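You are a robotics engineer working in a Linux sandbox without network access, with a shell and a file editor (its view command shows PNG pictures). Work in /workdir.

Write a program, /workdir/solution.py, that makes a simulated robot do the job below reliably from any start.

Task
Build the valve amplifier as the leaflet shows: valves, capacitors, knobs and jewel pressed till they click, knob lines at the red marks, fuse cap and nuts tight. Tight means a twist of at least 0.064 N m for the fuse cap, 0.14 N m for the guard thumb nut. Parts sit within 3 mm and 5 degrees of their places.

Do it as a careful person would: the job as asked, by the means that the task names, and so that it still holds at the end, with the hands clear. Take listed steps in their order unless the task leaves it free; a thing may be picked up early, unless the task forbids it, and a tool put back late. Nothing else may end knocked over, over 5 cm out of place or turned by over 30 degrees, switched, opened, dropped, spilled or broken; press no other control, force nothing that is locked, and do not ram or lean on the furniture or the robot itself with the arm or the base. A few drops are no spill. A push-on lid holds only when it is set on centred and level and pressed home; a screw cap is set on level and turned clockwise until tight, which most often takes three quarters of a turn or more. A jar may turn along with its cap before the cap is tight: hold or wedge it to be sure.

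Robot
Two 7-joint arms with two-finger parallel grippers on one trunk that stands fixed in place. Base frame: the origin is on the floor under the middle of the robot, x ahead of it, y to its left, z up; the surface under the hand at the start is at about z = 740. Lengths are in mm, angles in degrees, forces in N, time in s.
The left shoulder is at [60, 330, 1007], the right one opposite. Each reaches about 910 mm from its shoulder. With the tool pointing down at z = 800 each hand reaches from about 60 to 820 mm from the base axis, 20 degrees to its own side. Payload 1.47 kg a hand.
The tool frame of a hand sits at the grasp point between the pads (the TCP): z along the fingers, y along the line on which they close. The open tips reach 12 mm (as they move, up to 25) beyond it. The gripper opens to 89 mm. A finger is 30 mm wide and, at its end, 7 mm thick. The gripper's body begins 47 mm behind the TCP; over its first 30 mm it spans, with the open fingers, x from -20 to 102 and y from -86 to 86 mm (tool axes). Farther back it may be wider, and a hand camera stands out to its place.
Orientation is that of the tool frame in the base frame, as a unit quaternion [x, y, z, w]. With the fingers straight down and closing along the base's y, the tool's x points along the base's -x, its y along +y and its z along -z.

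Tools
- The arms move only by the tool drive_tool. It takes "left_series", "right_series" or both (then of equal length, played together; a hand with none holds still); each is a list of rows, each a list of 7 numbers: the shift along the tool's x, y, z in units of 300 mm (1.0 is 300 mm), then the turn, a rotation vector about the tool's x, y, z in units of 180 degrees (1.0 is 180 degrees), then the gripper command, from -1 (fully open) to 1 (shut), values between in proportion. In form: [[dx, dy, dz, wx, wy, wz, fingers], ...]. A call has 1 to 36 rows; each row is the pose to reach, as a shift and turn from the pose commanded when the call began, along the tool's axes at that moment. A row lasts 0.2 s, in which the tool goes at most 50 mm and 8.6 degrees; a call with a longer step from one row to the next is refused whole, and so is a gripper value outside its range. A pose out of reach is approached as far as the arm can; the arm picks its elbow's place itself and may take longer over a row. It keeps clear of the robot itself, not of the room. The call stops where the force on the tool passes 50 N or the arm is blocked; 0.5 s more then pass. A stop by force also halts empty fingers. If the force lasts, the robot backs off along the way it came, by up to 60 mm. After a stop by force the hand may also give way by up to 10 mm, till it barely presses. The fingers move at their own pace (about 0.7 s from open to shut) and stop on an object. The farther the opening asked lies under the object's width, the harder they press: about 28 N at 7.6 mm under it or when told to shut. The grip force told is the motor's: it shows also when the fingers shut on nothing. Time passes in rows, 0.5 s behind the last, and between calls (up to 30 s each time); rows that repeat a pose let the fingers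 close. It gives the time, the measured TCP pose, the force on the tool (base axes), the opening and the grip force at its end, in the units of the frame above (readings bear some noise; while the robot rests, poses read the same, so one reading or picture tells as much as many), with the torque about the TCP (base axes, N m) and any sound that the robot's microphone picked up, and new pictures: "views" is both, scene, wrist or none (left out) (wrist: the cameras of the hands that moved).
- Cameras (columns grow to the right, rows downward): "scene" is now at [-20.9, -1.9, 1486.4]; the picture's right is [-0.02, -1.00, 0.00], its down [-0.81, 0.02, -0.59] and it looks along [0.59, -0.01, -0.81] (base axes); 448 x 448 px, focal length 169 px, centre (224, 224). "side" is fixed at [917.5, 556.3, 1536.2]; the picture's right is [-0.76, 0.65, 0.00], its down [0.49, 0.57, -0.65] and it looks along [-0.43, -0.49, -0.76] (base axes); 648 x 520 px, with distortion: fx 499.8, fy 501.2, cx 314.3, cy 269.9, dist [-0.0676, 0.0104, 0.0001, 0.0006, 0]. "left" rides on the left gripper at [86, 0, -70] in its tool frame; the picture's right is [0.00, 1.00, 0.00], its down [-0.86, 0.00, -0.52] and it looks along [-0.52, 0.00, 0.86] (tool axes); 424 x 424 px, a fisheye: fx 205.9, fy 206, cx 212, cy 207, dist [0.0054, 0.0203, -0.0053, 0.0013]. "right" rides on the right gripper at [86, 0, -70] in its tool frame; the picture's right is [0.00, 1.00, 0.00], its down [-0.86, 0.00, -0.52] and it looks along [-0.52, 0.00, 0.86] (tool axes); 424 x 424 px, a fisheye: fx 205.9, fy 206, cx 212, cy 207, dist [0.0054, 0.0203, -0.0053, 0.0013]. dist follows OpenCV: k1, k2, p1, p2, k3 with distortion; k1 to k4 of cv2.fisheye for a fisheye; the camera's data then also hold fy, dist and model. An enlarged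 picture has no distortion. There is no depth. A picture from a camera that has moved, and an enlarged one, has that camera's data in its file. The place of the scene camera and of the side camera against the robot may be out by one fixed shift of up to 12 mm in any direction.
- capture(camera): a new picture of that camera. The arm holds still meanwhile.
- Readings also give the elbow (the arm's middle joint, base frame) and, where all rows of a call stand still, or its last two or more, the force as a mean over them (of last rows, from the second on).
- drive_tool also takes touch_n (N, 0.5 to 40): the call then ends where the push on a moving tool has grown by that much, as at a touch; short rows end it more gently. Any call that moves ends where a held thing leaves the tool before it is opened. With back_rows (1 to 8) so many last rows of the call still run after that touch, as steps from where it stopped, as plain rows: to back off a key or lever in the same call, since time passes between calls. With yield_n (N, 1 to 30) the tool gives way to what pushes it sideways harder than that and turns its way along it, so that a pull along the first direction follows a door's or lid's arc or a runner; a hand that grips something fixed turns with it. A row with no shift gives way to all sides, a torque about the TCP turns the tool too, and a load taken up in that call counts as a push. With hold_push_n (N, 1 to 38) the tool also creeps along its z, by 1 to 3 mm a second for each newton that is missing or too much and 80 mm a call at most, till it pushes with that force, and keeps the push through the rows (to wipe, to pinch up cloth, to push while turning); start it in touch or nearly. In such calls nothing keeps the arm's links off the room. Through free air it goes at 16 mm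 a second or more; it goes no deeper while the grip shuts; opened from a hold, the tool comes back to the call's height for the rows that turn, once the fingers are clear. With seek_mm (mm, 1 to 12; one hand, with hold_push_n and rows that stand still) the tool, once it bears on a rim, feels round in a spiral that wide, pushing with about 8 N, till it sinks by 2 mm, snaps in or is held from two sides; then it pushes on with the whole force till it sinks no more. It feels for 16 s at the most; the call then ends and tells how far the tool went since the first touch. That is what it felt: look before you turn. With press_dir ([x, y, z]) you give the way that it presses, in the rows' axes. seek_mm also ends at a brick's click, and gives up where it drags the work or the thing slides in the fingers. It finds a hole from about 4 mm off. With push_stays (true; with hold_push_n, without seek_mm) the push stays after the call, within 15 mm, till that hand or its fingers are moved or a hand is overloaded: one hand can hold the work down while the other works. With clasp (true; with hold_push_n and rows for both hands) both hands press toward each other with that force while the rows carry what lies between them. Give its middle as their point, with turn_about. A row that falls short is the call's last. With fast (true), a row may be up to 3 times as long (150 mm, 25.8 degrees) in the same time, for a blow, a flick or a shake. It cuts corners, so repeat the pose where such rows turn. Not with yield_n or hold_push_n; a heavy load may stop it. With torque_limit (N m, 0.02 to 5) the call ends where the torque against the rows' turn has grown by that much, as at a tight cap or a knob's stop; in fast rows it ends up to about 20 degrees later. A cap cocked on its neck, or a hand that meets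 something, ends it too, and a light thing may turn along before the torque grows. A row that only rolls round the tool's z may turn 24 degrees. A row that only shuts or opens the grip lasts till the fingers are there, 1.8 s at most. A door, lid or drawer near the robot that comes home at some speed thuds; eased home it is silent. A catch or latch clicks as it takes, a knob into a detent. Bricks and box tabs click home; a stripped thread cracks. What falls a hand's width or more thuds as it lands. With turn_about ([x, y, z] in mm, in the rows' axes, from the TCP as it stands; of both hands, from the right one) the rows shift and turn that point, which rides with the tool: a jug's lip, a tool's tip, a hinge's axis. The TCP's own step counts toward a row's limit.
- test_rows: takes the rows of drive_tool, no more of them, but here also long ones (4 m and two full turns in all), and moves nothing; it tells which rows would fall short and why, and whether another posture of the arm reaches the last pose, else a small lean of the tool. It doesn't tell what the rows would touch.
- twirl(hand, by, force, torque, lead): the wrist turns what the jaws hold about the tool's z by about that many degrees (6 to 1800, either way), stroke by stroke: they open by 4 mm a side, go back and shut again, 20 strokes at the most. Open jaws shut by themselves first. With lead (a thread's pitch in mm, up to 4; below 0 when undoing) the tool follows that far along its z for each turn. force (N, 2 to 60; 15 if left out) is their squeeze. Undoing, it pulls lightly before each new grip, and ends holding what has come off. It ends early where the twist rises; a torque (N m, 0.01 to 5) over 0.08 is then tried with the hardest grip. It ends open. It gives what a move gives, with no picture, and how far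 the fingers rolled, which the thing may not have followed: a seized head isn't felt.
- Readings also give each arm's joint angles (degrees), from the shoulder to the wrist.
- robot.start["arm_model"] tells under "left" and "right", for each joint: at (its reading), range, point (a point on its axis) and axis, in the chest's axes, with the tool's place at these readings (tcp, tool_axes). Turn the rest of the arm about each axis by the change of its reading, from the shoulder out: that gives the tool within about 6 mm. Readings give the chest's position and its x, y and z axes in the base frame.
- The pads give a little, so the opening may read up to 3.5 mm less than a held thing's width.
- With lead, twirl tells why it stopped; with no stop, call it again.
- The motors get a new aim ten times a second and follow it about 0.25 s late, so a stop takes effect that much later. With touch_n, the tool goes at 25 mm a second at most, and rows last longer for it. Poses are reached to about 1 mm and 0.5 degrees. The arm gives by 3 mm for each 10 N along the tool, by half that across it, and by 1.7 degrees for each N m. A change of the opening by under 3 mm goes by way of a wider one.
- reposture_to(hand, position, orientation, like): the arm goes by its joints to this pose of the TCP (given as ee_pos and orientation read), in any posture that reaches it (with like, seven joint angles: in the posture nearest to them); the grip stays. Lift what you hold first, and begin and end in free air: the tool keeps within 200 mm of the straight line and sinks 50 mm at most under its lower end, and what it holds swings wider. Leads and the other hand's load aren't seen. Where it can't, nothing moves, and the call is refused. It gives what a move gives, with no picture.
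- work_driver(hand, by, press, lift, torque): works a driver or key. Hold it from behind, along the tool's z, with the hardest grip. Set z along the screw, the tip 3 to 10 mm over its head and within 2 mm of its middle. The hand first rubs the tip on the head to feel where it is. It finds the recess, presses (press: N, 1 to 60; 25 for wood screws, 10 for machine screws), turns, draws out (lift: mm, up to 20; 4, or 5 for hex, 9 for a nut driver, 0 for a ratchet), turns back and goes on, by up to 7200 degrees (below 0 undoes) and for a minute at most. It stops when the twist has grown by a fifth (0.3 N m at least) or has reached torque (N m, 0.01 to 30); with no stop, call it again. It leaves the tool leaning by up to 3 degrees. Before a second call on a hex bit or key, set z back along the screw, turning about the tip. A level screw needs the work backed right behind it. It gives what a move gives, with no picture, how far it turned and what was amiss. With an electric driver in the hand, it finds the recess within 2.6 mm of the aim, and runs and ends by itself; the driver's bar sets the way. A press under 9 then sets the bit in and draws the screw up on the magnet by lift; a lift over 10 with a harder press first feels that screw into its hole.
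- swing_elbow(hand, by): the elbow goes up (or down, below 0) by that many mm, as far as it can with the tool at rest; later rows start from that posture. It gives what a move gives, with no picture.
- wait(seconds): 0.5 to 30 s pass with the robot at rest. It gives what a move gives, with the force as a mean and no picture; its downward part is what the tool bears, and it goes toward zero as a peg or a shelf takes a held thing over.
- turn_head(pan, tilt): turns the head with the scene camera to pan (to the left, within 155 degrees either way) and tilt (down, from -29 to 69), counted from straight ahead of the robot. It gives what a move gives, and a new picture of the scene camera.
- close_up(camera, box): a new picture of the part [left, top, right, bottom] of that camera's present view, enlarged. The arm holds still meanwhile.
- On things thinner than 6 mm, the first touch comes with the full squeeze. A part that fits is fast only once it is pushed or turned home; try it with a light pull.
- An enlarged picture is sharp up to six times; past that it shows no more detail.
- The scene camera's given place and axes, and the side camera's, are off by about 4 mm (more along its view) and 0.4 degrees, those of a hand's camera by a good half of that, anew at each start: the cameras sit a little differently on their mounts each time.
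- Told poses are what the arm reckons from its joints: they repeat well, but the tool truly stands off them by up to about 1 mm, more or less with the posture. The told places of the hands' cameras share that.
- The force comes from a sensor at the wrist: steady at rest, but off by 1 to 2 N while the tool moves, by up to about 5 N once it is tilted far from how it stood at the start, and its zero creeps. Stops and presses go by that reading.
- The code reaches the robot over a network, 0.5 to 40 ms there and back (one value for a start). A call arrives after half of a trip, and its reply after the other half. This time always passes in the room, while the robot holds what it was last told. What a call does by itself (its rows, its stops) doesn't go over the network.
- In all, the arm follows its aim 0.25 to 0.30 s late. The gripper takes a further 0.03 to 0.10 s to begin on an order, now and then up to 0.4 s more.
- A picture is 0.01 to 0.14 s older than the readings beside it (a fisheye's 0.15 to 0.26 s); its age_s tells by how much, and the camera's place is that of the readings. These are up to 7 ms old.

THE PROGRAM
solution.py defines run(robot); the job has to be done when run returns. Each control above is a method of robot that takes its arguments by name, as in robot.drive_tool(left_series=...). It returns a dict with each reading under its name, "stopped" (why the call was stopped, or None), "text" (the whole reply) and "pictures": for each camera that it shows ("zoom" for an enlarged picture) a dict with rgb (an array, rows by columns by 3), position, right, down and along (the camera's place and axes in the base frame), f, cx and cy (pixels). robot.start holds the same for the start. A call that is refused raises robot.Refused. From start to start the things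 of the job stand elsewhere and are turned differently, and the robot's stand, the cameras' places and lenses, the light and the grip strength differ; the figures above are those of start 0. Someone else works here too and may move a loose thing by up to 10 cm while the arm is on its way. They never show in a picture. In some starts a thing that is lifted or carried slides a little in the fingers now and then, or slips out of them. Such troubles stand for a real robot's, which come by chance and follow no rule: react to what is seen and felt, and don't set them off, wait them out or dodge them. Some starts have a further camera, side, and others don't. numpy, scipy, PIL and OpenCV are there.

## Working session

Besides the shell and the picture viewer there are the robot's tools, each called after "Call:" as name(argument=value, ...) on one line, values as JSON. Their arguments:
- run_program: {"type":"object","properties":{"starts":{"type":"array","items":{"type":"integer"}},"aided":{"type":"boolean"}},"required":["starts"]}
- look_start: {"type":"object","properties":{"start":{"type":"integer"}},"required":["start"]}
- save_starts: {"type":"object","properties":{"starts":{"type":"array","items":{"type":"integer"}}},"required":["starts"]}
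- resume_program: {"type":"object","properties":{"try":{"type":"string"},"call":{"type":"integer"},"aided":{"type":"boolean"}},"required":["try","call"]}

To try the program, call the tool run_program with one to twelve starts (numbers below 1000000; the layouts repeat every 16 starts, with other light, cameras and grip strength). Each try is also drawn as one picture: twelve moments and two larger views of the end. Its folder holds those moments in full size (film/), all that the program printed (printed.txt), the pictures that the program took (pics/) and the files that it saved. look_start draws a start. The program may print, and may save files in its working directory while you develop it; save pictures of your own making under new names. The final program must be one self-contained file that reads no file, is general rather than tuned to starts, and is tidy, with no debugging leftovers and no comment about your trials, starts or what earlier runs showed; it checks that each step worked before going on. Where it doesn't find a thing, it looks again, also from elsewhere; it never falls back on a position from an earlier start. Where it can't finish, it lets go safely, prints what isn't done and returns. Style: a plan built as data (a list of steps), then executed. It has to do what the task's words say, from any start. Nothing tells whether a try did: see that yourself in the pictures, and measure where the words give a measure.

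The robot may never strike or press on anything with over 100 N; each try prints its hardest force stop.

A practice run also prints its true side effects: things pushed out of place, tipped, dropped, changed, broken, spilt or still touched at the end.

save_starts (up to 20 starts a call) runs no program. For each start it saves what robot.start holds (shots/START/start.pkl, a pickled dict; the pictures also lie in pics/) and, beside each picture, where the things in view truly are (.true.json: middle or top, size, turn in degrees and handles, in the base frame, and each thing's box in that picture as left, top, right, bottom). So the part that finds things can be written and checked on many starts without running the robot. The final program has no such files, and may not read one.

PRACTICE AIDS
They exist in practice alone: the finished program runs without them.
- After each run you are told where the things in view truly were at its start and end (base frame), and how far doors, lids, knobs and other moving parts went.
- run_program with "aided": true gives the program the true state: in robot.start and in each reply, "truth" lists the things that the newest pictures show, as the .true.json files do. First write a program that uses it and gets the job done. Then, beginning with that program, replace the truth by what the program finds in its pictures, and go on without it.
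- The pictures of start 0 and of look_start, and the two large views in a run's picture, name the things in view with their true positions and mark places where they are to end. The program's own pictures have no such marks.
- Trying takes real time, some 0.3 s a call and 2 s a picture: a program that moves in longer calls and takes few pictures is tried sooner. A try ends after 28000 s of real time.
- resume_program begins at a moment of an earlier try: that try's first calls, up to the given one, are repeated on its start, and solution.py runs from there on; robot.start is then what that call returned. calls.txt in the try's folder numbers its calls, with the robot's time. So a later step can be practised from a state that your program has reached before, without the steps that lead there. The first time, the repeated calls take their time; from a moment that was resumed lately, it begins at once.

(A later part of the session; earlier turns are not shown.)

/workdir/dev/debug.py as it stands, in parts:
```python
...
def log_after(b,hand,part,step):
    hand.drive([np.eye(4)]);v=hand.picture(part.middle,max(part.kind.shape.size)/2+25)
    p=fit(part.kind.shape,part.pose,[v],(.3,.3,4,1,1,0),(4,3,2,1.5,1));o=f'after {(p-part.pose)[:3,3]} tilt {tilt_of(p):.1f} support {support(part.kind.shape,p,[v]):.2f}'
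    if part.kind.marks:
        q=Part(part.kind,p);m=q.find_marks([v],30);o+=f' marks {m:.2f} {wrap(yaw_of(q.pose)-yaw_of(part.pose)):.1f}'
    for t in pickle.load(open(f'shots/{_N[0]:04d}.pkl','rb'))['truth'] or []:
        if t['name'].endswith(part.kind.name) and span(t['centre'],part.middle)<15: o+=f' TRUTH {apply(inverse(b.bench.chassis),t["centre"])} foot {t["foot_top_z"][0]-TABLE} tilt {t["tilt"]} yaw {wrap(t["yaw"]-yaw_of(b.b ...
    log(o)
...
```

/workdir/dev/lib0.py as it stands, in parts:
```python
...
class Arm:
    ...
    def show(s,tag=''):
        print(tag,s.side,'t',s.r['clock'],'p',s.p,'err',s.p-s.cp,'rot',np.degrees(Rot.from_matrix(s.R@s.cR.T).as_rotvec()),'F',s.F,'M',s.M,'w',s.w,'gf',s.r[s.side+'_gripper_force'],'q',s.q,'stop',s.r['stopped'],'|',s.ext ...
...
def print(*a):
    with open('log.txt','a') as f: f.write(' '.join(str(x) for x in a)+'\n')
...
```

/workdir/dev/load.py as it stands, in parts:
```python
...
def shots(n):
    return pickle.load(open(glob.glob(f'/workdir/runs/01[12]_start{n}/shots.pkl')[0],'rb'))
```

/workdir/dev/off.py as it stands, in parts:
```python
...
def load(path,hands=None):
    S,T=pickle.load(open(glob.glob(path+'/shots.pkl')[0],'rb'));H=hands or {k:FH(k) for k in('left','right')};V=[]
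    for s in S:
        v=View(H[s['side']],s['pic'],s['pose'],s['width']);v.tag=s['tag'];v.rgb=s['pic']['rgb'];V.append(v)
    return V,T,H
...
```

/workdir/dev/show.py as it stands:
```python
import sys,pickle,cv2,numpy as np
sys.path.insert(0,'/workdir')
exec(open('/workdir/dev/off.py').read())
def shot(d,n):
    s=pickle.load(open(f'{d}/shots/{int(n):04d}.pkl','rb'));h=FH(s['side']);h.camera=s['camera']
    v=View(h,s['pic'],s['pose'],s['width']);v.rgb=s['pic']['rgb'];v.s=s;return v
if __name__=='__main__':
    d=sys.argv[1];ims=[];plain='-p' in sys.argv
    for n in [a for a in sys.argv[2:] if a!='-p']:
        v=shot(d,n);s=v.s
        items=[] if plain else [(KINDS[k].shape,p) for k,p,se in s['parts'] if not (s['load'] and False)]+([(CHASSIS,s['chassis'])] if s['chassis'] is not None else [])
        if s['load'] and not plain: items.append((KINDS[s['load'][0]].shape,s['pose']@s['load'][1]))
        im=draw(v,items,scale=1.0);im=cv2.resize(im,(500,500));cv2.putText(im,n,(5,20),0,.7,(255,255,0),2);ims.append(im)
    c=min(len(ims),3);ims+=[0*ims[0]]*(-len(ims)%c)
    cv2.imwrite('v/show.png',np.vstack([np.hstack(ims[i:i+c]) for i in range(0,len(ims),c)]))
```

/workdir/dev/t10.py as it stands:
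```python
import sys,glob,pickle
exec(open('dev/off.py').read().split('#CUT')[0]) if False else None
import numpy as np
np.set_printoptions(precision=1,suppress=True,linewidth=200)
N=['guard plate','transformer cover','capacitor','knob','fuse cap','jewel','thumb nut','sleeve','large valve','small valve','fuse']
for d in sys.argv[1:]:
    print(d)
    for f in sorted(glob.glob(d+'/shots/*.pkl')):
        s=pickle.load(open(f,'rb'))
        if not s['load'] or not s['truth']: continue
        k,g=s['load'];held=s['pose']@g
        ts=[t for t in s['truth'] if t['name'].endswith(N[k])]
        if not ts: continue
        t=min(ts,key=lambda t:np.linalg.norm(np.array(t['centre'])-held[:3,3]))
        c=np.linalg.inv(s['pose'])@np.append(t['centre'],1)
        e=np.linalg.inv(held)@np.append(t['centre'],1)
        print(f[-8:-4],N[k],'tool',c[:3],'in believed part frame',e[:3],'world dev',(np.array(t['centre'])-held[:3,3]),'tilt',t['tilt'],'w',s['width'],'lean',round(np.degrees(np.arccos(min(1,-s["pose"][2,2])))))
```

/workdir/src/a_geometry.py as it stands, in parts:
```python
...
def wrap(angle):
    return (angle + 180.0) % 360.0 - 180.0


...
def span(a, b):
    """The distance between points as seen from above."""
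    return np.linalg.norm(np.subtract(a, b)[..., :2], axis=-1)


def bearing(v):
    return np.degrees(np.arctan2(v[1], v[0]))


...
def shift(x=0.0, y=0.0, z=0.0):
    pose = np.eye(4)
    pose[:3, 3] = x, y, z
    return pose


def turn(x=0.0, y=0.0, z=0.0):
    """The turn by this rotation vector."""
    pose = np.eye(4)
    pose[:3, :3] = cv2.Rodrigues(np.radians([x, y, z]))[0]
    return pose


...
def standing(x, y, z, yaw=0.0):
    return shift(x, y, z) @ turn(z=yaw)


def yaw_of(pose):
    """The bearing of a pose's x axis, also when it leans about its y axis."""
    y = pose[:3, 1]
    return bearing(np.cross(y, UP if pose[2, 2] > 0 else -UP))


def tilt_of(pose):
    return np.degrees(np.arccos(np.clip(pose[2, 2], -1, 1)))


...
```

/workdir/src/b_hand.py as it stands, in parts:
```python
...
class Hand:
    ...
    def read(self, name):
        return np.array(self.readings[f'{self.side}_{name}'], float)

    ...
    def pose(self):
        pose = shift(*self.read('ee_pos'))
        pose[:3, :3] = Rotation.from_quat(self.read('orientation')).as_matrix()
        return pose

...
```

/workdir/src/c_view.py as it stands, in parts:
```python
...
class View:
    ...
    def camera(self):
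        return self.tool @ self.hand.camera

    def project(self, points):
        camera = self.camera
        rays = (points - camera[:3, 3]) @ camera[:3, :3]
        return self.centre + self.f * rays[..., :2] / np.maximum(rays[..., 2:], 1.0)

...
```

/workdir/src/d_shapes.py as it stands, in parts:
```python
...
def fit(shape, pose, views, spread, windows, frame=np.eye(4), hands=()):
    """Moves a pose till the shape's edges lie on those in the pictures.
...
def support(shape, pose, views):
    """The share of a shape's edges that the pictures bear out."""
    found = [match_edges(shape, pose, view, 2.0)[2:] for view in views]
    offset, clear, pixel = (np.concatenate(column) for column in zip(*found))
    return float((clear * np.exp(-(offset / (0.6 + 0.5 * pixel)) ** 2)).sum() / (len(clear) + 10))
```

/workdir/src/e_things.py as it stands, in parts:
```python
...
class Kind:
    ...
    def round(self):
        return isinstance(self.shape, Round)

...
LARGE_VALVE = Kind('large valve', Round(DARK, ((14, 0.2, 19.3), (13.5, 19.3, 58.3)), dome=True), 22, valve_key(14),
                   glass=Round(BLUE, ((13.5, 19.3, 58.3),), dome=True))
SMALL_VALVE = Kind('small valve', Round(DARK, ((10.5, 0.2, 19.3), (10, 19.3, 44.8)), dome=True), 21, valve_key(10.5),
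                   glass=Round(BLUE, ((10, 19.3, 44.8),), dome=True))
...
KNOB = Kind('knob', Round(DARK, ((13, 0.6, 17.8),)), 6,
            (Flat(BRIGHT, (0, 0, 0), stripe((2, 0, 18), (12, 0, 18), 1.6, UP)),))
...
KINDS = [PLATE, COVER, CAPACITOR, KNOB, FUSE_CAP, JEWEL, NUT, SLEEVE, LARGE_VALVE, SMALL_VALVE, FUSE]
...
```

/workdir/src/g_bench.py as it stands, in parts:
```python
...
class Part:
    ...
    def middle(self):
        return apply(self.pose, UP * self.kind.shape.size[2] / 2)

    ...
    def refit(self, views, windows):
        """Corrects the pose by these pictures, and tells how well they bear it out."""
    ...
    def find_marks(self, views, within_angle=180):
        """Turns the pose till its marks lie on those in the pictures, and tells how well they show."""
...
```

View /workdir/v/show.png

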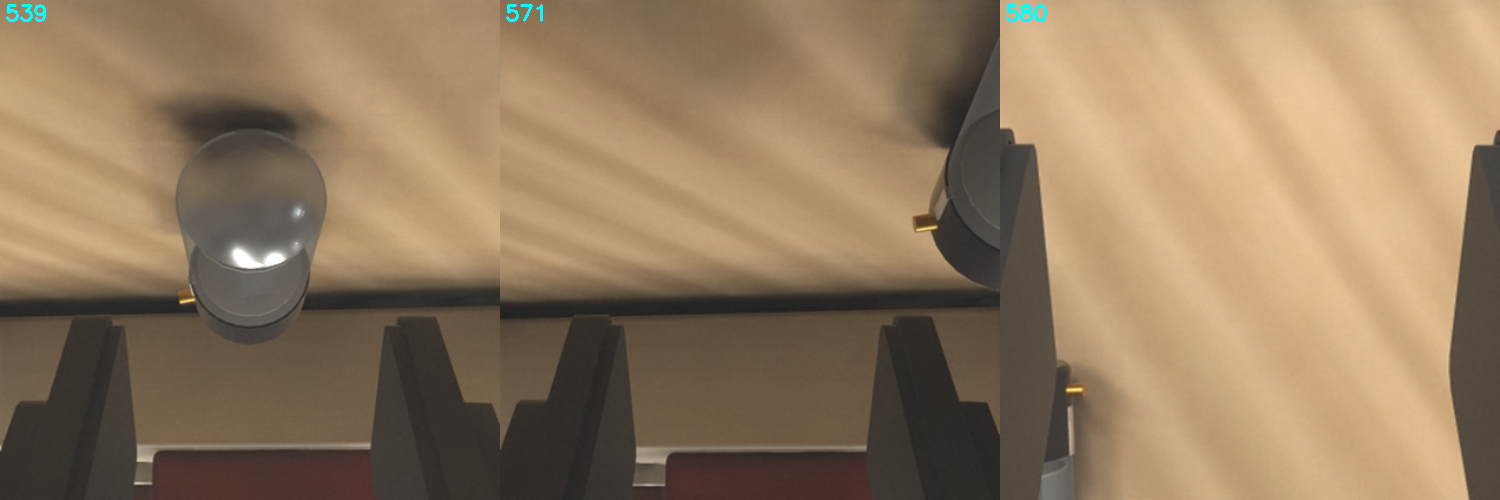

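```bash
cd /workdir && grep -v -E '^   (#|sink)|^feel|^found|^confirm|^chassis|^aligned|^entered' runs/018_start20/log.txt | cut -c1-170 | head -70; sed -n '/^STATE 5 /,$p' runs/018_start20/log.txt | head -30 | cut -c1-170
```

```text
calibrated [556.98 -19.48 740.  ] -25.492777174823253 [0.8167942091723398, 0.8075807761133463] [(array([-0.46,  2.02,  1.53]), array([ 0.01, -0.24, -0.07])), (array([ 1.0
STATE -1 call 110 wall 189
drag right [582.8   34.68 825.59] 66 [-30  50   0]
STATE 0 call 125 wall 225
STEP capacitor (-78, 60, 50) 153.7
transfer capacitor right True 3.7 lean 0 0 [488.47 100.61 790.  ]
load [-0.76  0.06 -0.16] [-0.03  0.19  0.  ] support 0.35 marks 0
   INHAND err [ 0.22  0.25 -0.46] tilt 1 0.4 yaw 
seated [-0.41  0.5  -0.17] [ 0.32 -0.28 -0.11] ['heard: snap']
after [-0.04 -0.04 -0.43] tilt 0.1 support 0.50 TRUTH [-78.45  59.84  78.  ] foot 50.0 tilt 1 yaw -132
STATE 1 call 158 wall 261
STEP capacitor (78, 60, 50) 191.6
transfer capacitor right False 11.9 lean 40 40 [ 516. -180.  740.]
load [-0.03  0.02 -0.07] [0.   0.04 0.  ] support 0.53 marks 0
   INHAND err [-0.27 -0.12 -0.74] tilt 0 0.4 yaw 
STEP capacitor (78, 60, 50) 222.4
transfer capacitor right True 3.9 lean 0 0 [632.42  40.83 790.  ]
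load [-0.25  0.03 -0.02] [ 0.01  0.02 -0.  ] support 0.47 marks 0
   INHAND err [-1.25  0.07 -0.01] tilt 0 0.5 yaw 
seated [ 0.62 -0.07  0.78] [ 0.09 -0.51  0.17] ['heard: snap']
after [ 0.29 -0.11 -0.46] tilt 0.6 support 0.57 TRUTH [77.86 60.43 78.  ] foot 50.0 tilt 0 yaw -24
STATE 2 call 213 wall 327
STEP transformer cover (0, 60, 49.0) 263.4
transfer transformer cover left True 6.0 lean 0 0 [559.98  70.59 789.  ]
load [-0.41 -0.01  0.08] [-0.    0.1  -0.06] support 0.64 marks 0
   INHAND err [ 0.98 -0.27 -0.5 ] tilt 0 0.0 yaw 
seated [-0.35  0.74 -0.5 ] [-0.04 -0.2  -0.11] []
after [-0.18  0.01 -0.87] tilt 0.4 support 0.63 TRUTH [ 0.   60.04 74.  ] foot 49.0 tilt 0 yaw -0
STATE 3 call 247 wall 362
STEP small valve (-64, -12, 49.0) 306.3
marks 0.39 -0.0
transfer small valve right True 5.2 lean 0 0 [473.15  29.24 789.  ]
load [-0.84  0.09 -0.01] [ 0.01  0.06 -9.  ] support 0.41 marks 0.04
   INHAND err [0.89 1.82 0.4 ] tilt 0 0.2 yaw -8.2
seated [ 0.02  0.97 -0.23] [ 0.33 -0.5   0.31] ['heard: snap']
after [-0.21  0.28  1.7 ] tilt 0.7 support 0.49 marks 0.49 -3.7 TRUTH [-64.1  -13.27  76.  ] foot 49.0 tilt 1 yaw -6
STATE 4 call 291 wall 407
STEP large valve (-22, -12, 49.0) 364.2
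marks 0.4 1.9
transfer large valve right True 14.5 lean 20 20 [512.3   12.86 789.  ]
load [-0.85  0.06 -0.02] [-1.34 -0.01  3.59] support 0.3 marks 0.15
   INHAND err [ 1.41 -1.77  0.23] tilt 0 0.1 yaw 1.6
seated [ 0.61  0.35 -0.36] [0.25 0.08 0.07] ['heard: snap']
after [-0.55  0.08  4.28] tilt 0.8 support 0.56 marks 0.40 3.0 TRUTH [-22.49 -13.43  85.  ] foot 49.0 tilt 0 yaw 2
STATE 5 call 328 wall 445
STEP large valve (22, -12, 49.0) 410.1
TROUBLE the large valve is not where it was seen
STEP large valve (22, -12, 49.0) 416.1
TROUBLE the large valve is not where it was seen
STEP large valve (22, -12, 49.0) 433.2
TROUBLE the large valve is not where it was seen
STEP large valve (22, -12, 49.0) 458.1
TROUBLE the large valve is not where it was seen
STEP large valve (22, -12, 49.0) 474.1
TROUBLE the large valve is not where it was seen
STEP large valve (22, -12, 49.0) 508.3
drag right [560.07  71.08 824.02] 72 [-30 -30   0]
TROUBLE the large valve is not where it was seen
STEP large valve (22, -12, 49.0) 556.4
TROUBLE the large valve is not where it was seen
STEP large valve (22, -12, 49.0) 678.0
drag right [536.27  49.14 824.02] 72 [-50 -50   0]
TROUBLE the large valve is not where it was seen
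STEP large valve (22, -12, 49.0) 798.9
TROUBLE the large valve is not where it was seen
STEP large valve (22, -12, 49.0) 838.2
TROUBLE there is no way to take the large valve
Traceback (most recent call last):
  File "solution.py", line 1601, in run
    save_state(b,k);b.install(step)
STATE 5 call 328 wall 445
STEP large valve (22, -12, 49.0) 410.1
   #329 412.1 r drive 2  p[534.9   5.6 959.5] F[ 0.4 -0.1  0.1] M[0.01 0.06 0.  ] w37.7 q7=-132 
   #330 415.1 r repos   p[ 928.4 -310.9  958.1] F[ 0.1 -0.7  1.1] M[0.06 0.15 0.07] w37.7 q7=-20 
   #331 416.1 r drive 2  p[ 928.2 -310.8  958.5] F[ 0.1 -0.7  1. ] M[0.08 0.13 0.07] w37.7 q7=-20 
   #332 picture
confirm large valve [-0.39 -1.57  0.  ] support 0.29 [ 937.63 -311.88  740.12]
TROUBLE the large valve is not where it was seen
STEP large valve (22, -12, 49.0) 416.1
   #333 417.9 r repos   p[ 708.  -500.3 1041.7] F[ 0.2 -0.6  0.3] M[0.09 0.06 0.03] w37.7 q7=-30 
   #334 418.9 r drive 2  p[ 708.1 -500.1 1041.6] F[ 0.3 -0.9  0.2] M[0.13 0.07 0.04] w0.0 q7=-30 
   #335 picture
   #336 picture
   #337 420.2 r repos   p[ 708.1 -300.1 1041.2] F[ 0.5 -0.9  0.5] M[0.14 0.11 0.05] w0.0 q7=-6 
   #338 421.2 r drive 2  p[ 707.9 -299.6 1042.8] F[ 0.2 -0.8  0.3] M[0.12 0.06 0.05] w0.0 q7=-6 
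   #339 picture
   #340 picture
   #341 423.2 r repos   p[ 708.1  -99.9 1041.7] F[ 0.1 -1.   0.5] M[0.14 0.06 0.05] w0.0 q7=32 
   #342 424.2 r drive 2  p[ 707.9  -99.9 1041.8] F[ 0.3 -0.9  0.4] M[0.13 0.07 0.04] w0.0 q7=31 
   #343 picture
   #344 picture
found large valve 0.4 [ 715.01 -268.53  781.89] up
   #345 432.2 r repos   p[ 715.3 -268.6  954.8] F[ 0.5 -0.3  0.1] M[0.03 0.08 0.01] w0.0 q7=149 
   #346 433.2 r drive 2  p[ 715.3 -268.4  954.8] F[ 0.4 -0.3  0. ] M[0.05 0.07 0.  ] w38.1 q7=149 
   #347 picture
confirm large valve [ 2.62  0.27 -0.  ] support 0.23 [ 717.63 -268.26  745.99]
TROUBLE the large valve is not where it was seen
STEP large valve (22, -12, 49.0) 433.2
   #348 436.4 r repos   p[ 525.3  -99.9 1053.6] F[ 0.3 -0.8  0.1] M[0.11 0.06 0.03] w38.1 q7=31 
   #349 437.4 r drive 2  p[ 525.5  -99.8 1053.7] F[ 0.3 -0.6  0.2] M[0.08 0.06 0.02] w0.0 q7=31 
```

```bash
cd /workdir && sed -n '/^STATE -1 /,/^STATE 0/p' runs/018_start27/log.txt | cut -c1-170; sed -n '/^STATE 1 /,$p' runs/018_start27/log.txt | grep -v -E '^   (#|sink)|^feel|^found' | cut -c1-170 | head -60
```

```text
STATE -1 call 110 wall 155
drag left [661.59  40.8  825.59] 66 [-130  -70    0]
   #111 130.7 r repos   p[ 299.9 -560.  1080.1] F[-0.2 -0.3 -0.4] M[ 0.05 -0.03  0.  ] w0.0 q7=-4 
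   #112 132.5 r drive 2  p[ 299.7 -560.1 1080.3] F[ 0.  -0.3 -0.3] M[0.05 0.   0.01] w0.0 q7=-3 
   #113 134.7 l repos   p[661.5  39.7 954.3] F[0.1 0.1 0.1] M[-0.01  0.01  0.01] w0.0 q7=-70 
   #114 135.6 l drive 2  p[661.2  42.1 956.2] F[0.  0.2 0.6] M[-0.03 -0.01 -0.01] w86.0 q7=-70 
   #115 136.8 l drive 3  p[661.9  40.4 871.1] F[-0.1  0.1  0.7] M[-0.02 -0.02  0.01] w86.0 q7=-70 
   #116 139.6 l drive 11 {'touch_n': 8} p[660.9  40.9 824.4] F[0.  0.3 0.1] M[-0.05  0.    0.  ] w86.0 q7=-70 
   #117 141.0 l drive 2  p[661.4  40.9 824.8] F[-0.5  0.4  0.7] M[0.03 0.17 0.05] w66.0 q7=-70 
   #118 146.9 l drive 27  p[539.2 -20.  822.7] F[14.   6.4  0.1] M[-0.04  0.42 -0.86] w72.8 q7=-59 
   #119 148.6 l drive 2  p[539.  -20.3 822.8] F[0.1 0.1 0.2] M[-0.02  0.01  0.01] w86.4 q7=-59 
   #120 149.9 l drive 4  p[530.8 -28.4 870.3] F[0.  0.1 0. ] M[-0.02  0.   -0.01] w86.4 q7=-58 
   #121 151.3 l drive 3  p[530.5 -28.3 956.2] F[0.2 0.2 0.5] M[-0.04  0.02 -0.01] w86.4 q7=-58 
   #122 152.4 l repos   p[ 546.8   96.5 1060.7] F[-0.2  0.2  0.6] M[-0.03 -0.04  0.  ] w86.4 q7=-65 
   #123 153.4 l drive 2  p[ 547.    95.3 1059.4] F[0.1 0.2 0.2] M[-0.03  0.01  0.  ] w86.4 q7=-64 
   #124 picture
   #125 156.8 l repos   p[ 497.3   12.2 1060.5] F[-0.1  0.2  0.2] M[-0.03 -0.01  0.01] w86.4 q7=65 
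   #126 157.7 l drive 2  p[ 496.1   11.8 1059.3] F[0.2 0.3 0.2] M[-0.04  0.02  0.  ] w86.4 q7=65 
   #127 picture
chassis [-0.78 -1.87 -0.  ] 0.54 support 0.74
STATE 0 call 127 wall 200
STATE 1 call 163 wall 242
STEP capacitor (78, 60, 50) 201.5
drag left [542.63  -9.3  828.41] 52 [-10   0   0]
chassis [ 0.73 -1.37 -0.  ] 0.14 support 0.79
confirm capacitor [0.13 0.33 0.  ] support 0.57 [ 838.73 -262.03  746.  ]
transfer capacitor right True 9.5 lean 20 20 [467.48  18.33 790.  ]
confirm capacitor [ 0.03  0.13 -0.01] support 0.56 [ 838.77 -261.9   745.98]
chassis [ 0.33  0.31 -0.  ] 0.11 support 0.86
load [2.33 0.   0.12] [-0.   -0.31 -0.01] support 0.31 marks 0
   INHAND err [-4.22 -0.13  3.99] tilt 0 0.2 yaw 
chassis [ 0.35 -0.    0.  ] -0.0 support 0.74
aligned [-0.01  0.25  2.02] [ 0.8  -0.85 -0.37]
TROUBLE the capacitor does not go into its seat
load [ 0.61  0.06 -0.19] [0.   0.83 0.  ] support 0.49 marks 0
   INHAND err [-5.6  -0.67  3.99] tilt 8 0.7 yaw 
STEP capacitor (78, 60, 50) 298.0
drag left [541.15  -9.16 828.41] 52 [-10   0   0]
chassis [-0.74 -1.65 -0.  ] -0.13 support 0.8
confirm capacitor [-1.25 -0.02  0.  ] support 0.03 [ 503.04 -150.56  740.  ]
TROUBLE the capacitor is not where it was seen
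STEP capacitor (78, 60, 50) 333.5
confirm capacitor [57.52 28.75 -0.03] support 0.72 [ 507.16 -148.12  752.38]
confirm capacitor [0.22 0.63 0.04] support 0.64 [ 507.38 -147.49  752.42]
transfer capacitor right False 13.9 lean 40 50 [ 534. -252.  740.]
confirm capacitor [ 0.56 -0.    0.08] support 0.56 [ 507.94 -147.49  752.5 ]
TROUBLE the right arm refused a move: it found no way there; nothing moved
Traceback (most recent call last):
  File "solution.py", line 187, in call
    reply = getattr(self.robot, control)(**arguments)
Refused: it found no way there; nothing moved

The above exception was the direct cause of the following exception:

Traceback (most recent call last):
  File "solution.py", line 1547, in install
    self.put_down(transfer)
    ~~~~~~~~~~~~~^^^^^^^^^^
  File "solution.py", line 1409, in put_down
    hand.travel(transfer.goal @ inverse(hand.grip))
    ~~~~~~~~~~~^^^^^^^^^^^^^^^^^^^^^^^^^^^^^^^^^^^^
  File "solution.py", line 268, in travel
    self.call('reposture_to', hand=self.side, position=goal[:3, 3].tolist(),
    ~~~~~~~~~^^^^^^^^^^^^^^^^^^^^^^^^^^^^^^^^^^^^^^^^^^^^^^^^^^^^^^^^^^^^^^^
  File "solution.py", line 189, in call
    raise Trouble(f'the {self.side} arm refused a move: {refusal}') from refusal
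<run_path>.Trouble: the right arm refused a move: it found no way there; nothing moved

During handling of the above exception, another exception occurred:

Traceback (most recent call last):
  File "solution.py", line 187, in call
```

```bash
cd /workdir && python3 dev/show.py runs/018_start20 332 340 347; tail -75 runs/018_start27/log.txt | grep -E '^   #' | cut -c1-200 | tail -12; sed -n '/^STATE 1 /,$p' runs/018_start27/log.txt | sed -n '/#199 /,/#245 /p' | grep -v sink | cut -c1-150 | head -90
```

```text
   #293 378.5 r drive 1  p[ 445.4 -178.2  800.7] F[-0.9 -0.7 -0.4] M[ 0.1  -0.14  0.05] w34.8 q7=-175 
   #294 380.8 r drive 9 {'touch_n': 8} p[ 468.2 -168.5  772.7] F[-0.8 -0.6 -0.5] M[ 0.1  -0.14  0.03] w34.8 q7=-176 
   #295 382.0 r drive 2  p[ 468.2 -168.6  772.7] F[-0.9 -0.8 -0.5] M[ 0.1  -0.16  0.03] w24.4 q7=-176 
   #296 383.4 r drive 4  p[ 468.3 -168.9  798.4] F[-1.1 -0.6 -0.6] M[ 0.08 -0.17  0.01] w24.4 q7=-168 
   #297 385.4 r drive 5  p[ 468.4 -168.   961.7] F[-0.5 -0.5 -0.8] M[ 0.07 -0.11  0.03] w24.4 q7=-121 
   #298 386.6 r drive 3  p[ 468.  -167.9  992.6] F[-0.7 -0.7 -1. ] M[ 0.1  -0.14  0.05] w24.4 q7=-126 
   #199 picture
load [2.33 0.   0.12] [-0.   -0.31 -0.01] support 0.31 marks 0
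   INHAND err [-4.22 -0.13  3.99] tilt 0 0.2 yaw 
chassis [ 0.35 -0.    0.  ] -0.0 support 0.74
   #200 257.0 r drive 3  p[463.7  17.9 841.3] F[ 2.8 -0.3  1.8] M[ 0.12 -0.13  0.05] w24.4 q7=60 
   #201 258.2 r drive 3  p[463.4  17.8 841.3] F[4.7 0.4 1.4] M[ 0.13 -0.28  0.04] w24.4 q7=61 
   #202 259.4 r drive 3  p[462.2  16.9 841.5] F[7.3 2.3 0.1] M[ 0.26 -0.35  0.05] w24.4 q7=61 
   #203 260.5 r drive 3  p[461.4  17.2 841.7] F[7.1 2.4 0.4] M[ 0.28 -0.3   0.07] w24.4 q7=61 
aligned [-0.01  0.25  2.02] [ 0.8  -0.85 -0.37]
   #204 261.5 r drive 2  p[461.1  17.1 841.7] F[6.8 1.6 1.7] M[ 0.3  -0.31  0.08] w24.4 q7=61 
   #205 262.5 r drive 2  p[461.4  17.1 840.8] F[5.9 1.4 3.8] M[ 0.22 -0.35  0.05] w24.4 q7=62 
   #206 263.5 r drive 2  p[461.3  17.1 840.1] F[5.3 0.9 5.2] M[ 0.19 -0.36  0.05] w24.4 q7=62 
feel (1, 0) 2.43 [-1.8 -1.5  4.8]
   #207 264.4 r drive 2  p[461.5  17.2 839.9] F[3.9 0.5 5.1] M[ 0.16 -0.28  0.04] w24.4 q7=62 
feel (1, 1) 2.2 [-3.2 -1.9  4.7]
   #208 265.4 r drive 2  p[461.5  17.2 839.5] F[ 3.7 -0.8  5.4] M[ 0.1  -0.27  0.03] w24.4 q7=62 
feel (0, 1) 1.8 [-3.4 -3.2  5. ]
   #209 266.4 r drive 2  p[461.4  17.1 839.5] F[5.4 0.1 3.9] M[ 0.14 -0.35  0.04] w24.4 q7=62 
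   #210 267.4 r drive 2  p[461.2  17.  839.3] F[5.9 0.8 6. ] M[ 0.18 -0.38  0.05] w24.4 q7=62 
feel (-1, 1) 1.64 [-1.2 -1.6  5.6]
   #211 268.4 r drive 2  p[461.   17.1 839.2] F[ 6.1 -0.3  6.4] M[ 0.14 -0.35  0.05] w24.4 q7=62 
feel (-1, 0) 1.54 [-1.  -2.7  6. ]
   #212 269.4 r drive 2  p[460.8  16.9 838.9] F[6.5 1.8 4.2] M[ 0.16 -0.43  0.04] w24.4 q7=62 
   #213 270.3 r drive 2  p[460.8  16.9 838.8] F[5.3 0.4 7.3] M[ 0.15 -0.43  0.04] w24.4 q7=62 
feel (-1, -1) 1.15 [-1.8 -2.   6.9]
   #214 271.3 r drive 2  p[460.7  16.8 838.7] F[5.6 1.6 6.7] M[ 0.19 -0.4   0.05] w24.4 q7=62 
feel (0, -1) 1.05 [-1.5 -0.8  6.3]
   #215 272.3 r drive 2  p[460.8  16.8 838.7] F[4.2 1.3 7.5] M[ 0.15 -0.32  0.04] w24.4 q7=62 
feel (1, -1) 1.04 [-2.9 -1.1  7.1]
   #216 273.3 r drive 2  p[460.9  16.8 838.6] F[2.7 1.6 7.9] M[ 0.21 -0.27  0.06] w24.4 q7=62 
feel (2, -1) 0.93 [-4.4 -0.8  7.5]
   #217 274.2 r drive 2  p[460.9  16.8 838.6] F[2.8 1.7 7.6] M[ 0.21 -0.26  0.06] w24.4 q7=62 
feel (2, 0) 0.93 [-4.3 -0.7  7.2]
   #218 275.2 r drive 2  p[460.8  17.1 838.6] F[1.2 0.3 9.2] M[ 0.09 -0.15  0.03] w24.4 q7=61 
feel (2, 1) 0.9 [-5.9 -2.1  8.8]
   #219 276.2 r drive 2  p[460.8  17.3 838.4] F[ 0.6 -1.5  9.9] M[ 0.05 -0.15  0.03] w24.4 q7=62 
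feel (1, 2) 0.69 [-6.5 -3.9  9.5]
   #220 277.2 r drive 2  p[460.8  17.4 838.3] F[ 2.3 -1.8  8.3] M[ 0.04 -0.25  0.02] w24.4 q7=62 
feel (0, 2) 0.6 [-4.8 -4.2  7.9]
   #221 278.2 r drive 2  p[460.7  17.3 838.3] F[ 4.1 -1.   7.3] M[ 0.07 -0.31  0.02] w24.4 q7=62 
feel (-1, 2) 0.62 [-3.  -3.4  6.9]
   #222 279.1 r drive 2  p[460.5  17.3 838.3] F[ 5.8 -0.4  6.6] M[ 0.12 -0.37  0.03] w24.4 q7=62 
feel (-2, 1) 0.63 [-1.3 -2.8  6.2]
   #223 280.1 r drive 2  p[460.4  17.2 838.2] F[7.6 0.3 5.5] M[ 0.15 -0.43  0.05] w24.4 q7=63 
feel (-2, 0) 0.55 [ 0.5 -2.1  5.1]
   #224 281.1 r drive 2  p[460.4  17.1 838.2] F[8.1 1.6 4.8] M[ 0.2  -0.42  0.05] w24.4 q7=63 
feel (-2, -1) 0.55 [ 1.  -0.8  4.4]
   #225 282.1 r drive 2  p[460.3  16.9 838.2] F[8.1 3.1 4.1] M[ 0.23 -0.43  0.05] w24.4 q7=63 
   #226 283.1 r drive 2  p[460.3  16.9 838.2] F[7.7 2.3 6.2] M[ 0.24 -0.37  0.07] w24.4 q7=63 
feel (-1, -2) 0.57 [ 0.6 -0.1  5.8]
   #227 284.0 r drive 2  p[460.3  16.8 838.2] F[6.1 3.1 6. ] M[ 0.24 -0.37  0.06] w24.4 q7=62 
feel (0, -2) 0.55 [-1.   0.7  5.6]
   #228 285.0 r drive 2  p[460.4  16.9 838.2] F[4.5 1.9 7. ] M[ 0.29 -0.3   0.09] w24.4 q7=62 
feel (1, -2) 0.54 [-2.6 -0.5  6.6]
   #229 286.0 r drive 2  p[460.5  17.  838.2] F[2.  0.9 9.7] M[ 0.19 -0.23  0.06] w24.4 q7=62 
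TROUBLE the capacitor does not go into its seat
   #230 287.2 r drive 3  p[458.   13.1 860.5] F[-0.7 -0.9 -1. ] M[ 0.13 -0.12  0.05] w24.8 q7=57 
   #231 288.4 r drive 3  p[458.4  13.  968.5] F[-0.3 -0.8 -1.1] M[ 0.12 -0.08  0.05] w24.8 q7=46 
   #232 290.4 r repos   p[ 498.  -152.6  968.7] F[-0.6 -0.4 -0.9] M[ 0.05 -0.1   0.02] w24.8 q7=-14 
   #233 291.4 r drive 2  p[ 498.  -152.4  969. ] F[-0.5 -0.5 -1. ] M[ 0.08 -0.09  0.04] w24.8 q7=-14 
   #234 293.4 r drive 7  p[ 497.9 -152.5  798.6] F[-0.3 -1.1 -0.8] M[ 0.16 -0.06  0.06] w24.8 q7=29 
   #235 picture
load [ 0.61  0.06 -0.19] [0.   0.83 0.  ] support 0.49 marks 0
   INHAND err [-5.6  -0.67  3.99] tilt 8 0.7 yaw 
   #236 294.4 r drive 2  p[ 498.2 -152.5  784.6] F[-0.6 -0.9 -0.8] M[ 0.14 -0.12  0.05] w24.8 q7=34 
   #237 295.4 r drive 13 {'touch_n': 3} p[ 498.3 -152.6  784.2] F[-0.5 -0.2 -0.5] M[ 0.04 -0.12  0.01] w24.8 q7=34 stopped in row 2 (right hand): the 
   #238 296.6 r drive 2  p[ 498.3 -152.6  784.2] F[-0.4 -0.6 -0.6] M[ 0.09 -0.09  0.03] w44.4 q7=34 
   #239 298.0 r drive 4  p[ 481.  -158.7  835.8] F[-0.3 -0.7 -0.8] M[ 0.11 -0.07  0.03] w44.4 q7=6 
STEP capacitor (78, 60, 50) 298.0
drag left [541.15  -9.16 828.41] 52 [-10   0   0]
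   #240 300.4 r drive 4  p[ 481.5 -158.8  959.4] F[-0.7 -1.  -0.7] M[ 0.16 -0.13  0.04] w44.4 q7=-17 
   #241 302.1 r repos   p[ 299.5 -560.6 1080.6] F[-0.6 -0.9 -0.8] M[ 0.13 -0.07  0.01] w44.4 q7=-4 
   #242 303.0 r drive 2  p[ 299.9 -559.7 1079.2] F[-0.2 -0.8 -0.6] M[ 0.12 -0.03  0.01] w44.4 q7=-3 
   #243 305.3 l repos   p[541.6 -10.1 954.7] F[ 0.  -0.4 -0.2] M[ 0.06 -0.01 -0.01] w72.0 q7=14 
   #244 306.3 l drive 2  p[541.2  -8.8 955.7] F[-0.2 -0.2  0.1] M[ 0.02 -0.03 -0.01] w72.0 q7=15 
   #245 307.6 l drive 3  p[541.   -8.5 873.2] F[-0.2 -0.2  0.2] M[ 0.03 -0.04  0.  ] w71.6 q7=15 
```

View /workdir/v/show.png

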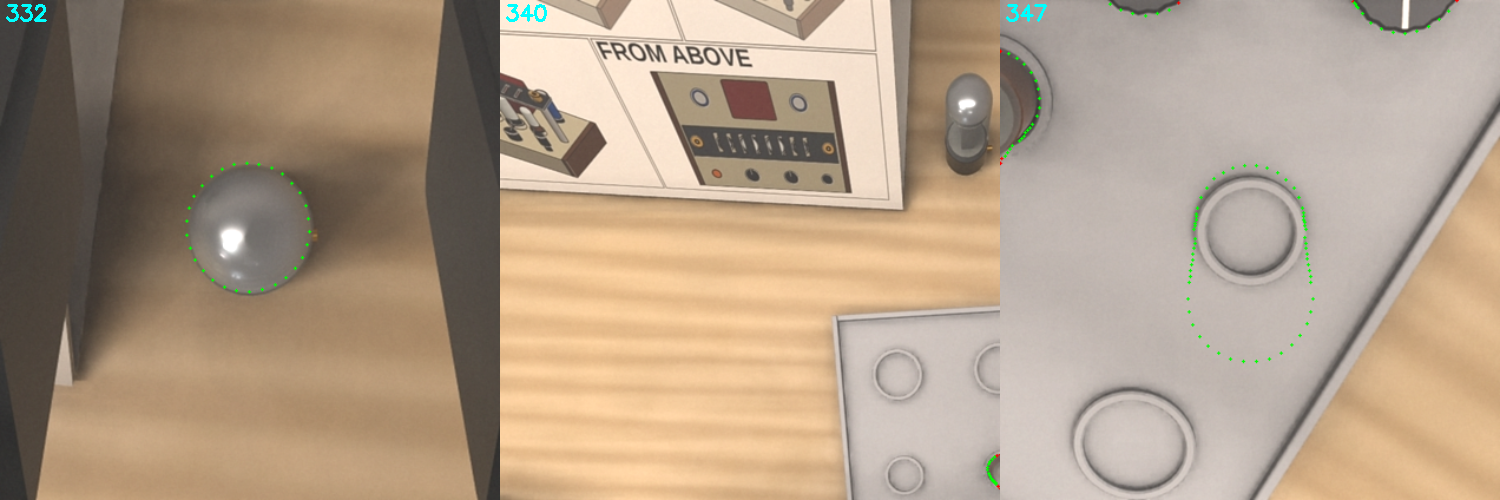

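```bash
cd /workdir
python3 - <<'EOF'
import pickle,numpy as np
s=pickle.load(open('/workdir/shots/0/start.pkl','rb'))
for side in ('left','right'):
    m=s['arm_model'][side]
    for k in m: print(side,k,np.round(m[k],1).tolist())
EOF
cat > dev/t11.py <<'EOF'
import sys
exec(open('/workdir/dev/show.py').read().split("if __name__")[0])
import re
for d in sys.argv[1:]:
    for f in sorted(glob.glob(d+'/shots/*.pkl')):
        n=int(f[-8:-4])
        if n<=127: continue
        v=shot(d,n);s=v.s
        if s['load'] or not s['truth']: continue
        c=v.camera[:3,3]
        for t in s['truth']:
            for kind in (LARGE_VALVE,SMALL_VALVE):
                if not t['name'].endswith(kind.name) or t['tilt']>5: continue
                if np.linalg.norm(v.project(np.array(t['centre'],float)[None])[0]-v.centre)>60: continue
                if t['foot_top_z'][0]>780: continue
                p=standing(*t['centre'][:2],t['foot_top_z'][0],t['yaw']-90)@shift(x=-1.7)
                P=Part(kind,p);sup=P.refit([v],(4,3,2,1.5,1));g=support(kind.glass,P.pose,[v])
                A=np.arange(-180,180,3);S=np.array([[support(m,P.pose@turn(z=a),[v]) for m in kind.marks] for a in A])
                near=abs(A)<=12;far=abs(A)>25;rel=wrap(bearing(c-p[:3,3])-yaw_of(p));el=np.degrees(np.arctan2(span(c,p[:3,3]),c[2]-p[2,3]))
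                print(d[-2:],n,kind.name[:5],f'dist {np.linalg.norm(c-p[:3,3]):.0f} slant {el:.0f} rel {rel:4.0f} sup {sup:.2f} glass {g:.2f} | key true {S[near,0].max():.2f}@{A[near][S[near,0].argmax()]:3d} false {S[far,0].max():.2f} | stripe true {S[near,1].max():.2f}@{A[near][S[near,1].argmax()]:3d} false {S[far,1].max():.2f}')
EOF
python3 dev/t11.py runs/018_start17 runs/018_start20 runs/018_start28
```

```text
left at [40.0, -12.1, -13.3, 119.6, -3.0, 72.2, -152.1]
left range [[-175.0, 175.0], [-116.0, 118.0], [-175.0, 175.0], [-3.0, 181.0], [-175.0, 175.0], [-95.0, 178.0], [-175.0, 175.0]]
left point [[60.0, 330.0, 0.0], [60.0, 330.0, 0.0], [13.0, 369.4, 286.5], [59.1, 346.5, 297.2], [370.2, 186.7, 266.3], [370.2, 186.7, 266.3], [437.6, 151.3, 169.4]]
left axis [[0.0, 0.0, -1.0], [0.6, 0.8, 0.0], [0.2, -0.1, -1.0], [0.5, 0.9, -0.0], [-0.8, 0.4, 0.3], [0.5, 0.9, 0.0], [-0.0, -0.0, 1.0]]
17 294 small dist 187 slant 28 rel  -59 sup 0.52 glass 0.52 | key true 0.43@ -6 false 0.02 | stripe true 0.44@  3 false 0.28
17 332 large dist 203 slant 26 rel   88 sup 0.48 glass 0.02 | key true 0.44@ -3 false 0.01 | stripe true 0.00@-12 false 0.30
17 369 large dist 202 slant 25 rel   91 sup 0.54 glass 0.35 | key true 0.48@  0 false 0.01 | stripe true 0.00@-12 false 0.24
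17 405 small dist 188 slant 28 rel  105 sup 0.53 glass 0.05 | key true 0.00@  9 false 0.01 | stripe true 0.00@-12 false 0.26
20 260 small dist 183 slant 28 rel   89 sup 0.47 glass 0.34 | key true 0.40@  6 false 0.01 | stripe true 0.00@-12 false 0.19
20 295 large dist 317 slant 9 rel  -91 sup 0.59 glass 0.46 | key true 0.49@ -3 false 0.03 | stripe true 0.00@-12 false 0.22
20 302 large dist 202 slant 8 rel  -89 sup 0.46 glass 0.35 | key true 0.43@ -3 false 0.03 | stripe true 0.00@-12 false 0.00
20 339 small dist 397 slant 8 rel  169 sup 0.41 glass 0.00 | key true 0.00@-12 false 0.06 | stripe true 0.00@-12 false 0.05
20 340 small dist 397 slant 8 rel  169 sup 0.64 glass 0.00 | key true 0.00@-12 false 0.00 | stripe true 0.00@-12 false 0.15
20 358 small dist 396 slant 8 rel  168 sup 0.42 glass 0.01 | key true 0.00@-12 false 0.09 | stripe true 0.00@-12 false 0.14
20 359 small dist 396 slant 8 rel  168 sup 0.64 glass 0.00 | key true 0.00@-12 false 0.00 | stripe true 0.00@-12 false 0.13
20 373 small dist 396 slant 8 rel  169 sup 0.42 glass 0.01 | key true 0.00@-12 false 0.06 | stripe true 0.00@-12 false 0.14
20 374 small dist 396 slant 8 rel  169 sup 0.65 glass 0.00 | key true 0.00@-12 false 0.00 | stripe true 0.00@-12 false 0.13
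20 396 small dist 397 slant 8 rel  169 sup 0.40 glass 0.00 | key true 0.00@-12 false 0.05 | stripe true 0.00@-12 false 0.27
20 397 small dist 397 slant 8 rel  169 sup 0.66 glass 0.00 | key true 0.00@-12 false 0.00 | stripe true 0.00@-12 false 0.18
20 497 small dist 396 slant 8 rel  168 sup 0.41 glass 0.00 | key true 0.00@-12 false 0.05 | stripe true 0.00@-12 false 0.13
20 498 small dist 396 slant 8 rel  168 sup 0.66 glass 0.00 | key true 0.00@-12 false 0.00 | stripe true 0.00@-12 false 0.08
20 584 small dist 396 slant 8 rel  168 sup 0.41 glass 0.00 | key true 0.00@-12 false 0.02 | stripe true 0.00@-12 false 0.11
20 585 small dist 396 slant 8 rel  168 sup 0.65 glass 0.00 | key true 0.00@-12 false 0.00 | stripe true 0.00@-12 false 0.07
20 693 small dist 396 slant 8 rel  168 sup 0.40 glass 0.00 | key true 0.00@-12 false 0.03 | stripe true 0.00@-12 false 0.12
20 694 small dist 396 slant 8 rel  168 sup 0.65 glass 0.00 | key true 0.00@-12 false 0.02 | stripe true 0.00@-12 false 0.18
20 725 small dist 396 slant 8 rel  168 sup 0.41 glass 0.01 | key true 0.00@-12 false 0.08 | stripe true 0.00@-12 false 0.08
20 726 small dist 396 slant 8 rel  168 sup 0.65 glass 0.00 | key true 0.00@-12 false 0.00 | stripe true 0.00@-12 false 0.11
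28 341 small dist 319 slant 29 rel -121 sup 0.46 glass 0.47 | key true 0.00@-12 false 0.01 | stripe true 0.00@-12 false 0.27
28 344 small dist 184 slant 28 rel   62 sup 0.46 glass 0.21 | key true 0.49@  0 false 0.01 | stripe true 0.44@ -3 false 0.25
28 375 large dist 317 slant 9 rel  100 sup 0.60 glass 0.52 | key true 0.46@  0 false 0.04 | stripe true 0.00@-12 false 0.11
28 382 large dist 205 slant 9 rel  108 sup 0.56 glass 0.50 | key true 0.06@  3 false 0.05 | stripe true 0.00@-12 false 0.00
28 428 large dist 198 slant 26 rel  -98 sup 0.63 glass 0.38 | key true 0.19@ -3 false 0.01 | stripe true 0.00@-12 false 0.27
28 476 large dist 203 slant 17 rel  -87 sup 0.55 glass 0.43 | key true 0.50@  0 false 0.01 | stripe true 0.00@-12 false 0.20
28 630 large dist 198 slant 25 rel   61 sup 0.49 glass 0.41 | key true 0.41@  0 false 0.01 | stripe true 0.46@  0 false 0.25
28 667 small dist 185 slant 29 rel   59 sup 0.45 glass 0.00 | key true 0.40@  6 false 0.01 | stripe true 0.27@ -3 false 0.10
28 725 small dist 184 slant 28 rel   61 sup 0.50 glass 0.53 | key true 0.47@  6 false 0.01 | stripe true 0.37@ -6 false 0.25
28 774 small dist 184 slant 28 rel   60 sup 0.49 glass 0.53 | key true 0.48@  6 false 0.01 | stripe true 0.37@ -6 false 0.25Traceback (most recent call last):
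  File "<stdin>", line 5, in <module>
    return _wrapfunc(a, 'round', decimals=decimals, out=out)
    return _wrapit(obj, method, *args, **kwds)
    result = getattr(arr, method)(*args, **kwds)
numpy._core._exceptions._UFuncOutputCastingError: Cannot cast ufunc 'multiply' output from dtype('float64') to dtype('bool') with casting rule 'same_kind'
```

```bash
cd /workdir && cat > dev/t11.py <<'EOF'
import sys
exec(open('/workdir/dev/show.py').read().split("if __name__")[0])
E=[]
for d in sys.argv[1:]:
    for f in sorted(glob.glob(d+'/shots/*.pkl')):
        n=int(f[-8:-4])
        if n<=127: continue
        s=pickle.load(open(f,'rb'))
        if s['load'] or not s['truth'] or s['pic']['f']<700: continue
        v=shot(d,n);c=v.camera[:3,3]
        for k,p0,se in s['parts']:
            kind=KINDS[k]
            if se or not kind.marks or tilt_of(p0)>10: continue
            P=Part(kind,p0)
            if np.linalg.norm(v.project(P.middle[None])[0]-v.centre)>60: continue
            ts=[t for t in s['truth'] if t['name'].endswith(kind.name) and span(t['centre'],p0[:3,3])<8]
            if not ts: continue
            t=ts[0];P.pose=standing(*p0[:3,3],t['yaw']+(90 if kind is KNOB else -90));ty=yaw_of(P.pose)
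            sup=P.refit([v],(4,3,2,1.5,1));m=kind.marks[0];p=P.pose
            A=np.arange(-30,31,3);S=np.array([support(m,p@turn(z=a),[v]) for a in A])
            if S.max()<.25: continue
            w=np.maximum(S-S.max()/2,0);a1=np.average(A,weights=w)
            q=fit(m,p@turn(z=a1),[v],(0,0,0,0,0,5),(1.5,1,1));a2=wrap(yaw_of(q)-ty)
            P.find_marks([v],30);a3=wrap(yaw_of(P.pose)-ty)
            rel=wrap(bearing(c-p[:3,3])-yaw_of(p));E.append((a1,a2,a3))
            print(d[-2:],n,kind.name[:5],f'dist {np.linalg.norm(c-p[:3,3]):.0f} rel {rel:4.0f} key {S.max():.2f} avg {a1:.1f} fit {a2:.1f} both {a3:.1f}')
print(np.sqrt((np.array(E)**2).mean(0)))
EOF
python3 dev/t11.py runs/018_start17 runs/018_start20 runs/018_start28; python3 dev/show.py runs/018_start28 667 725 630 344 -p
```

```text
17 294 small dist 188 rel  -58 key 0.44 avg -5.1 fit -4.9 both -2.0
17 405 small dist 189 rel  104 key 0.28 avg 9.0 fit 7.0 both 9.0
20 260 small dist 183 rel   89 key 0.41 avg 6.3 fit 5.8 both 6.3
20 295 large dist 317 rel  -90 key 0.49 avg -3.0 fit -3.2 both -3.0
28 344 small dist 184 rel   62 key 0.49 avg -0.3 fit -0.0 both -0.4
28 375 large dist 317 rel   99 key 0.47 avg 0.0 fit -0.1 both 0.0
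28 667 small dist 185 rel   59 key 0.39 avg 4.4 fit 4.4 both 1.7
28 725 small dist 184 rel   61 key 0.47 avg 5.3 fit 5.6 both 1.6
28 774 small dist 184 rel   61 key 0.48 avg 5.7 fit 5.9 both 1.9
[5.12 4.74 3.99]
```

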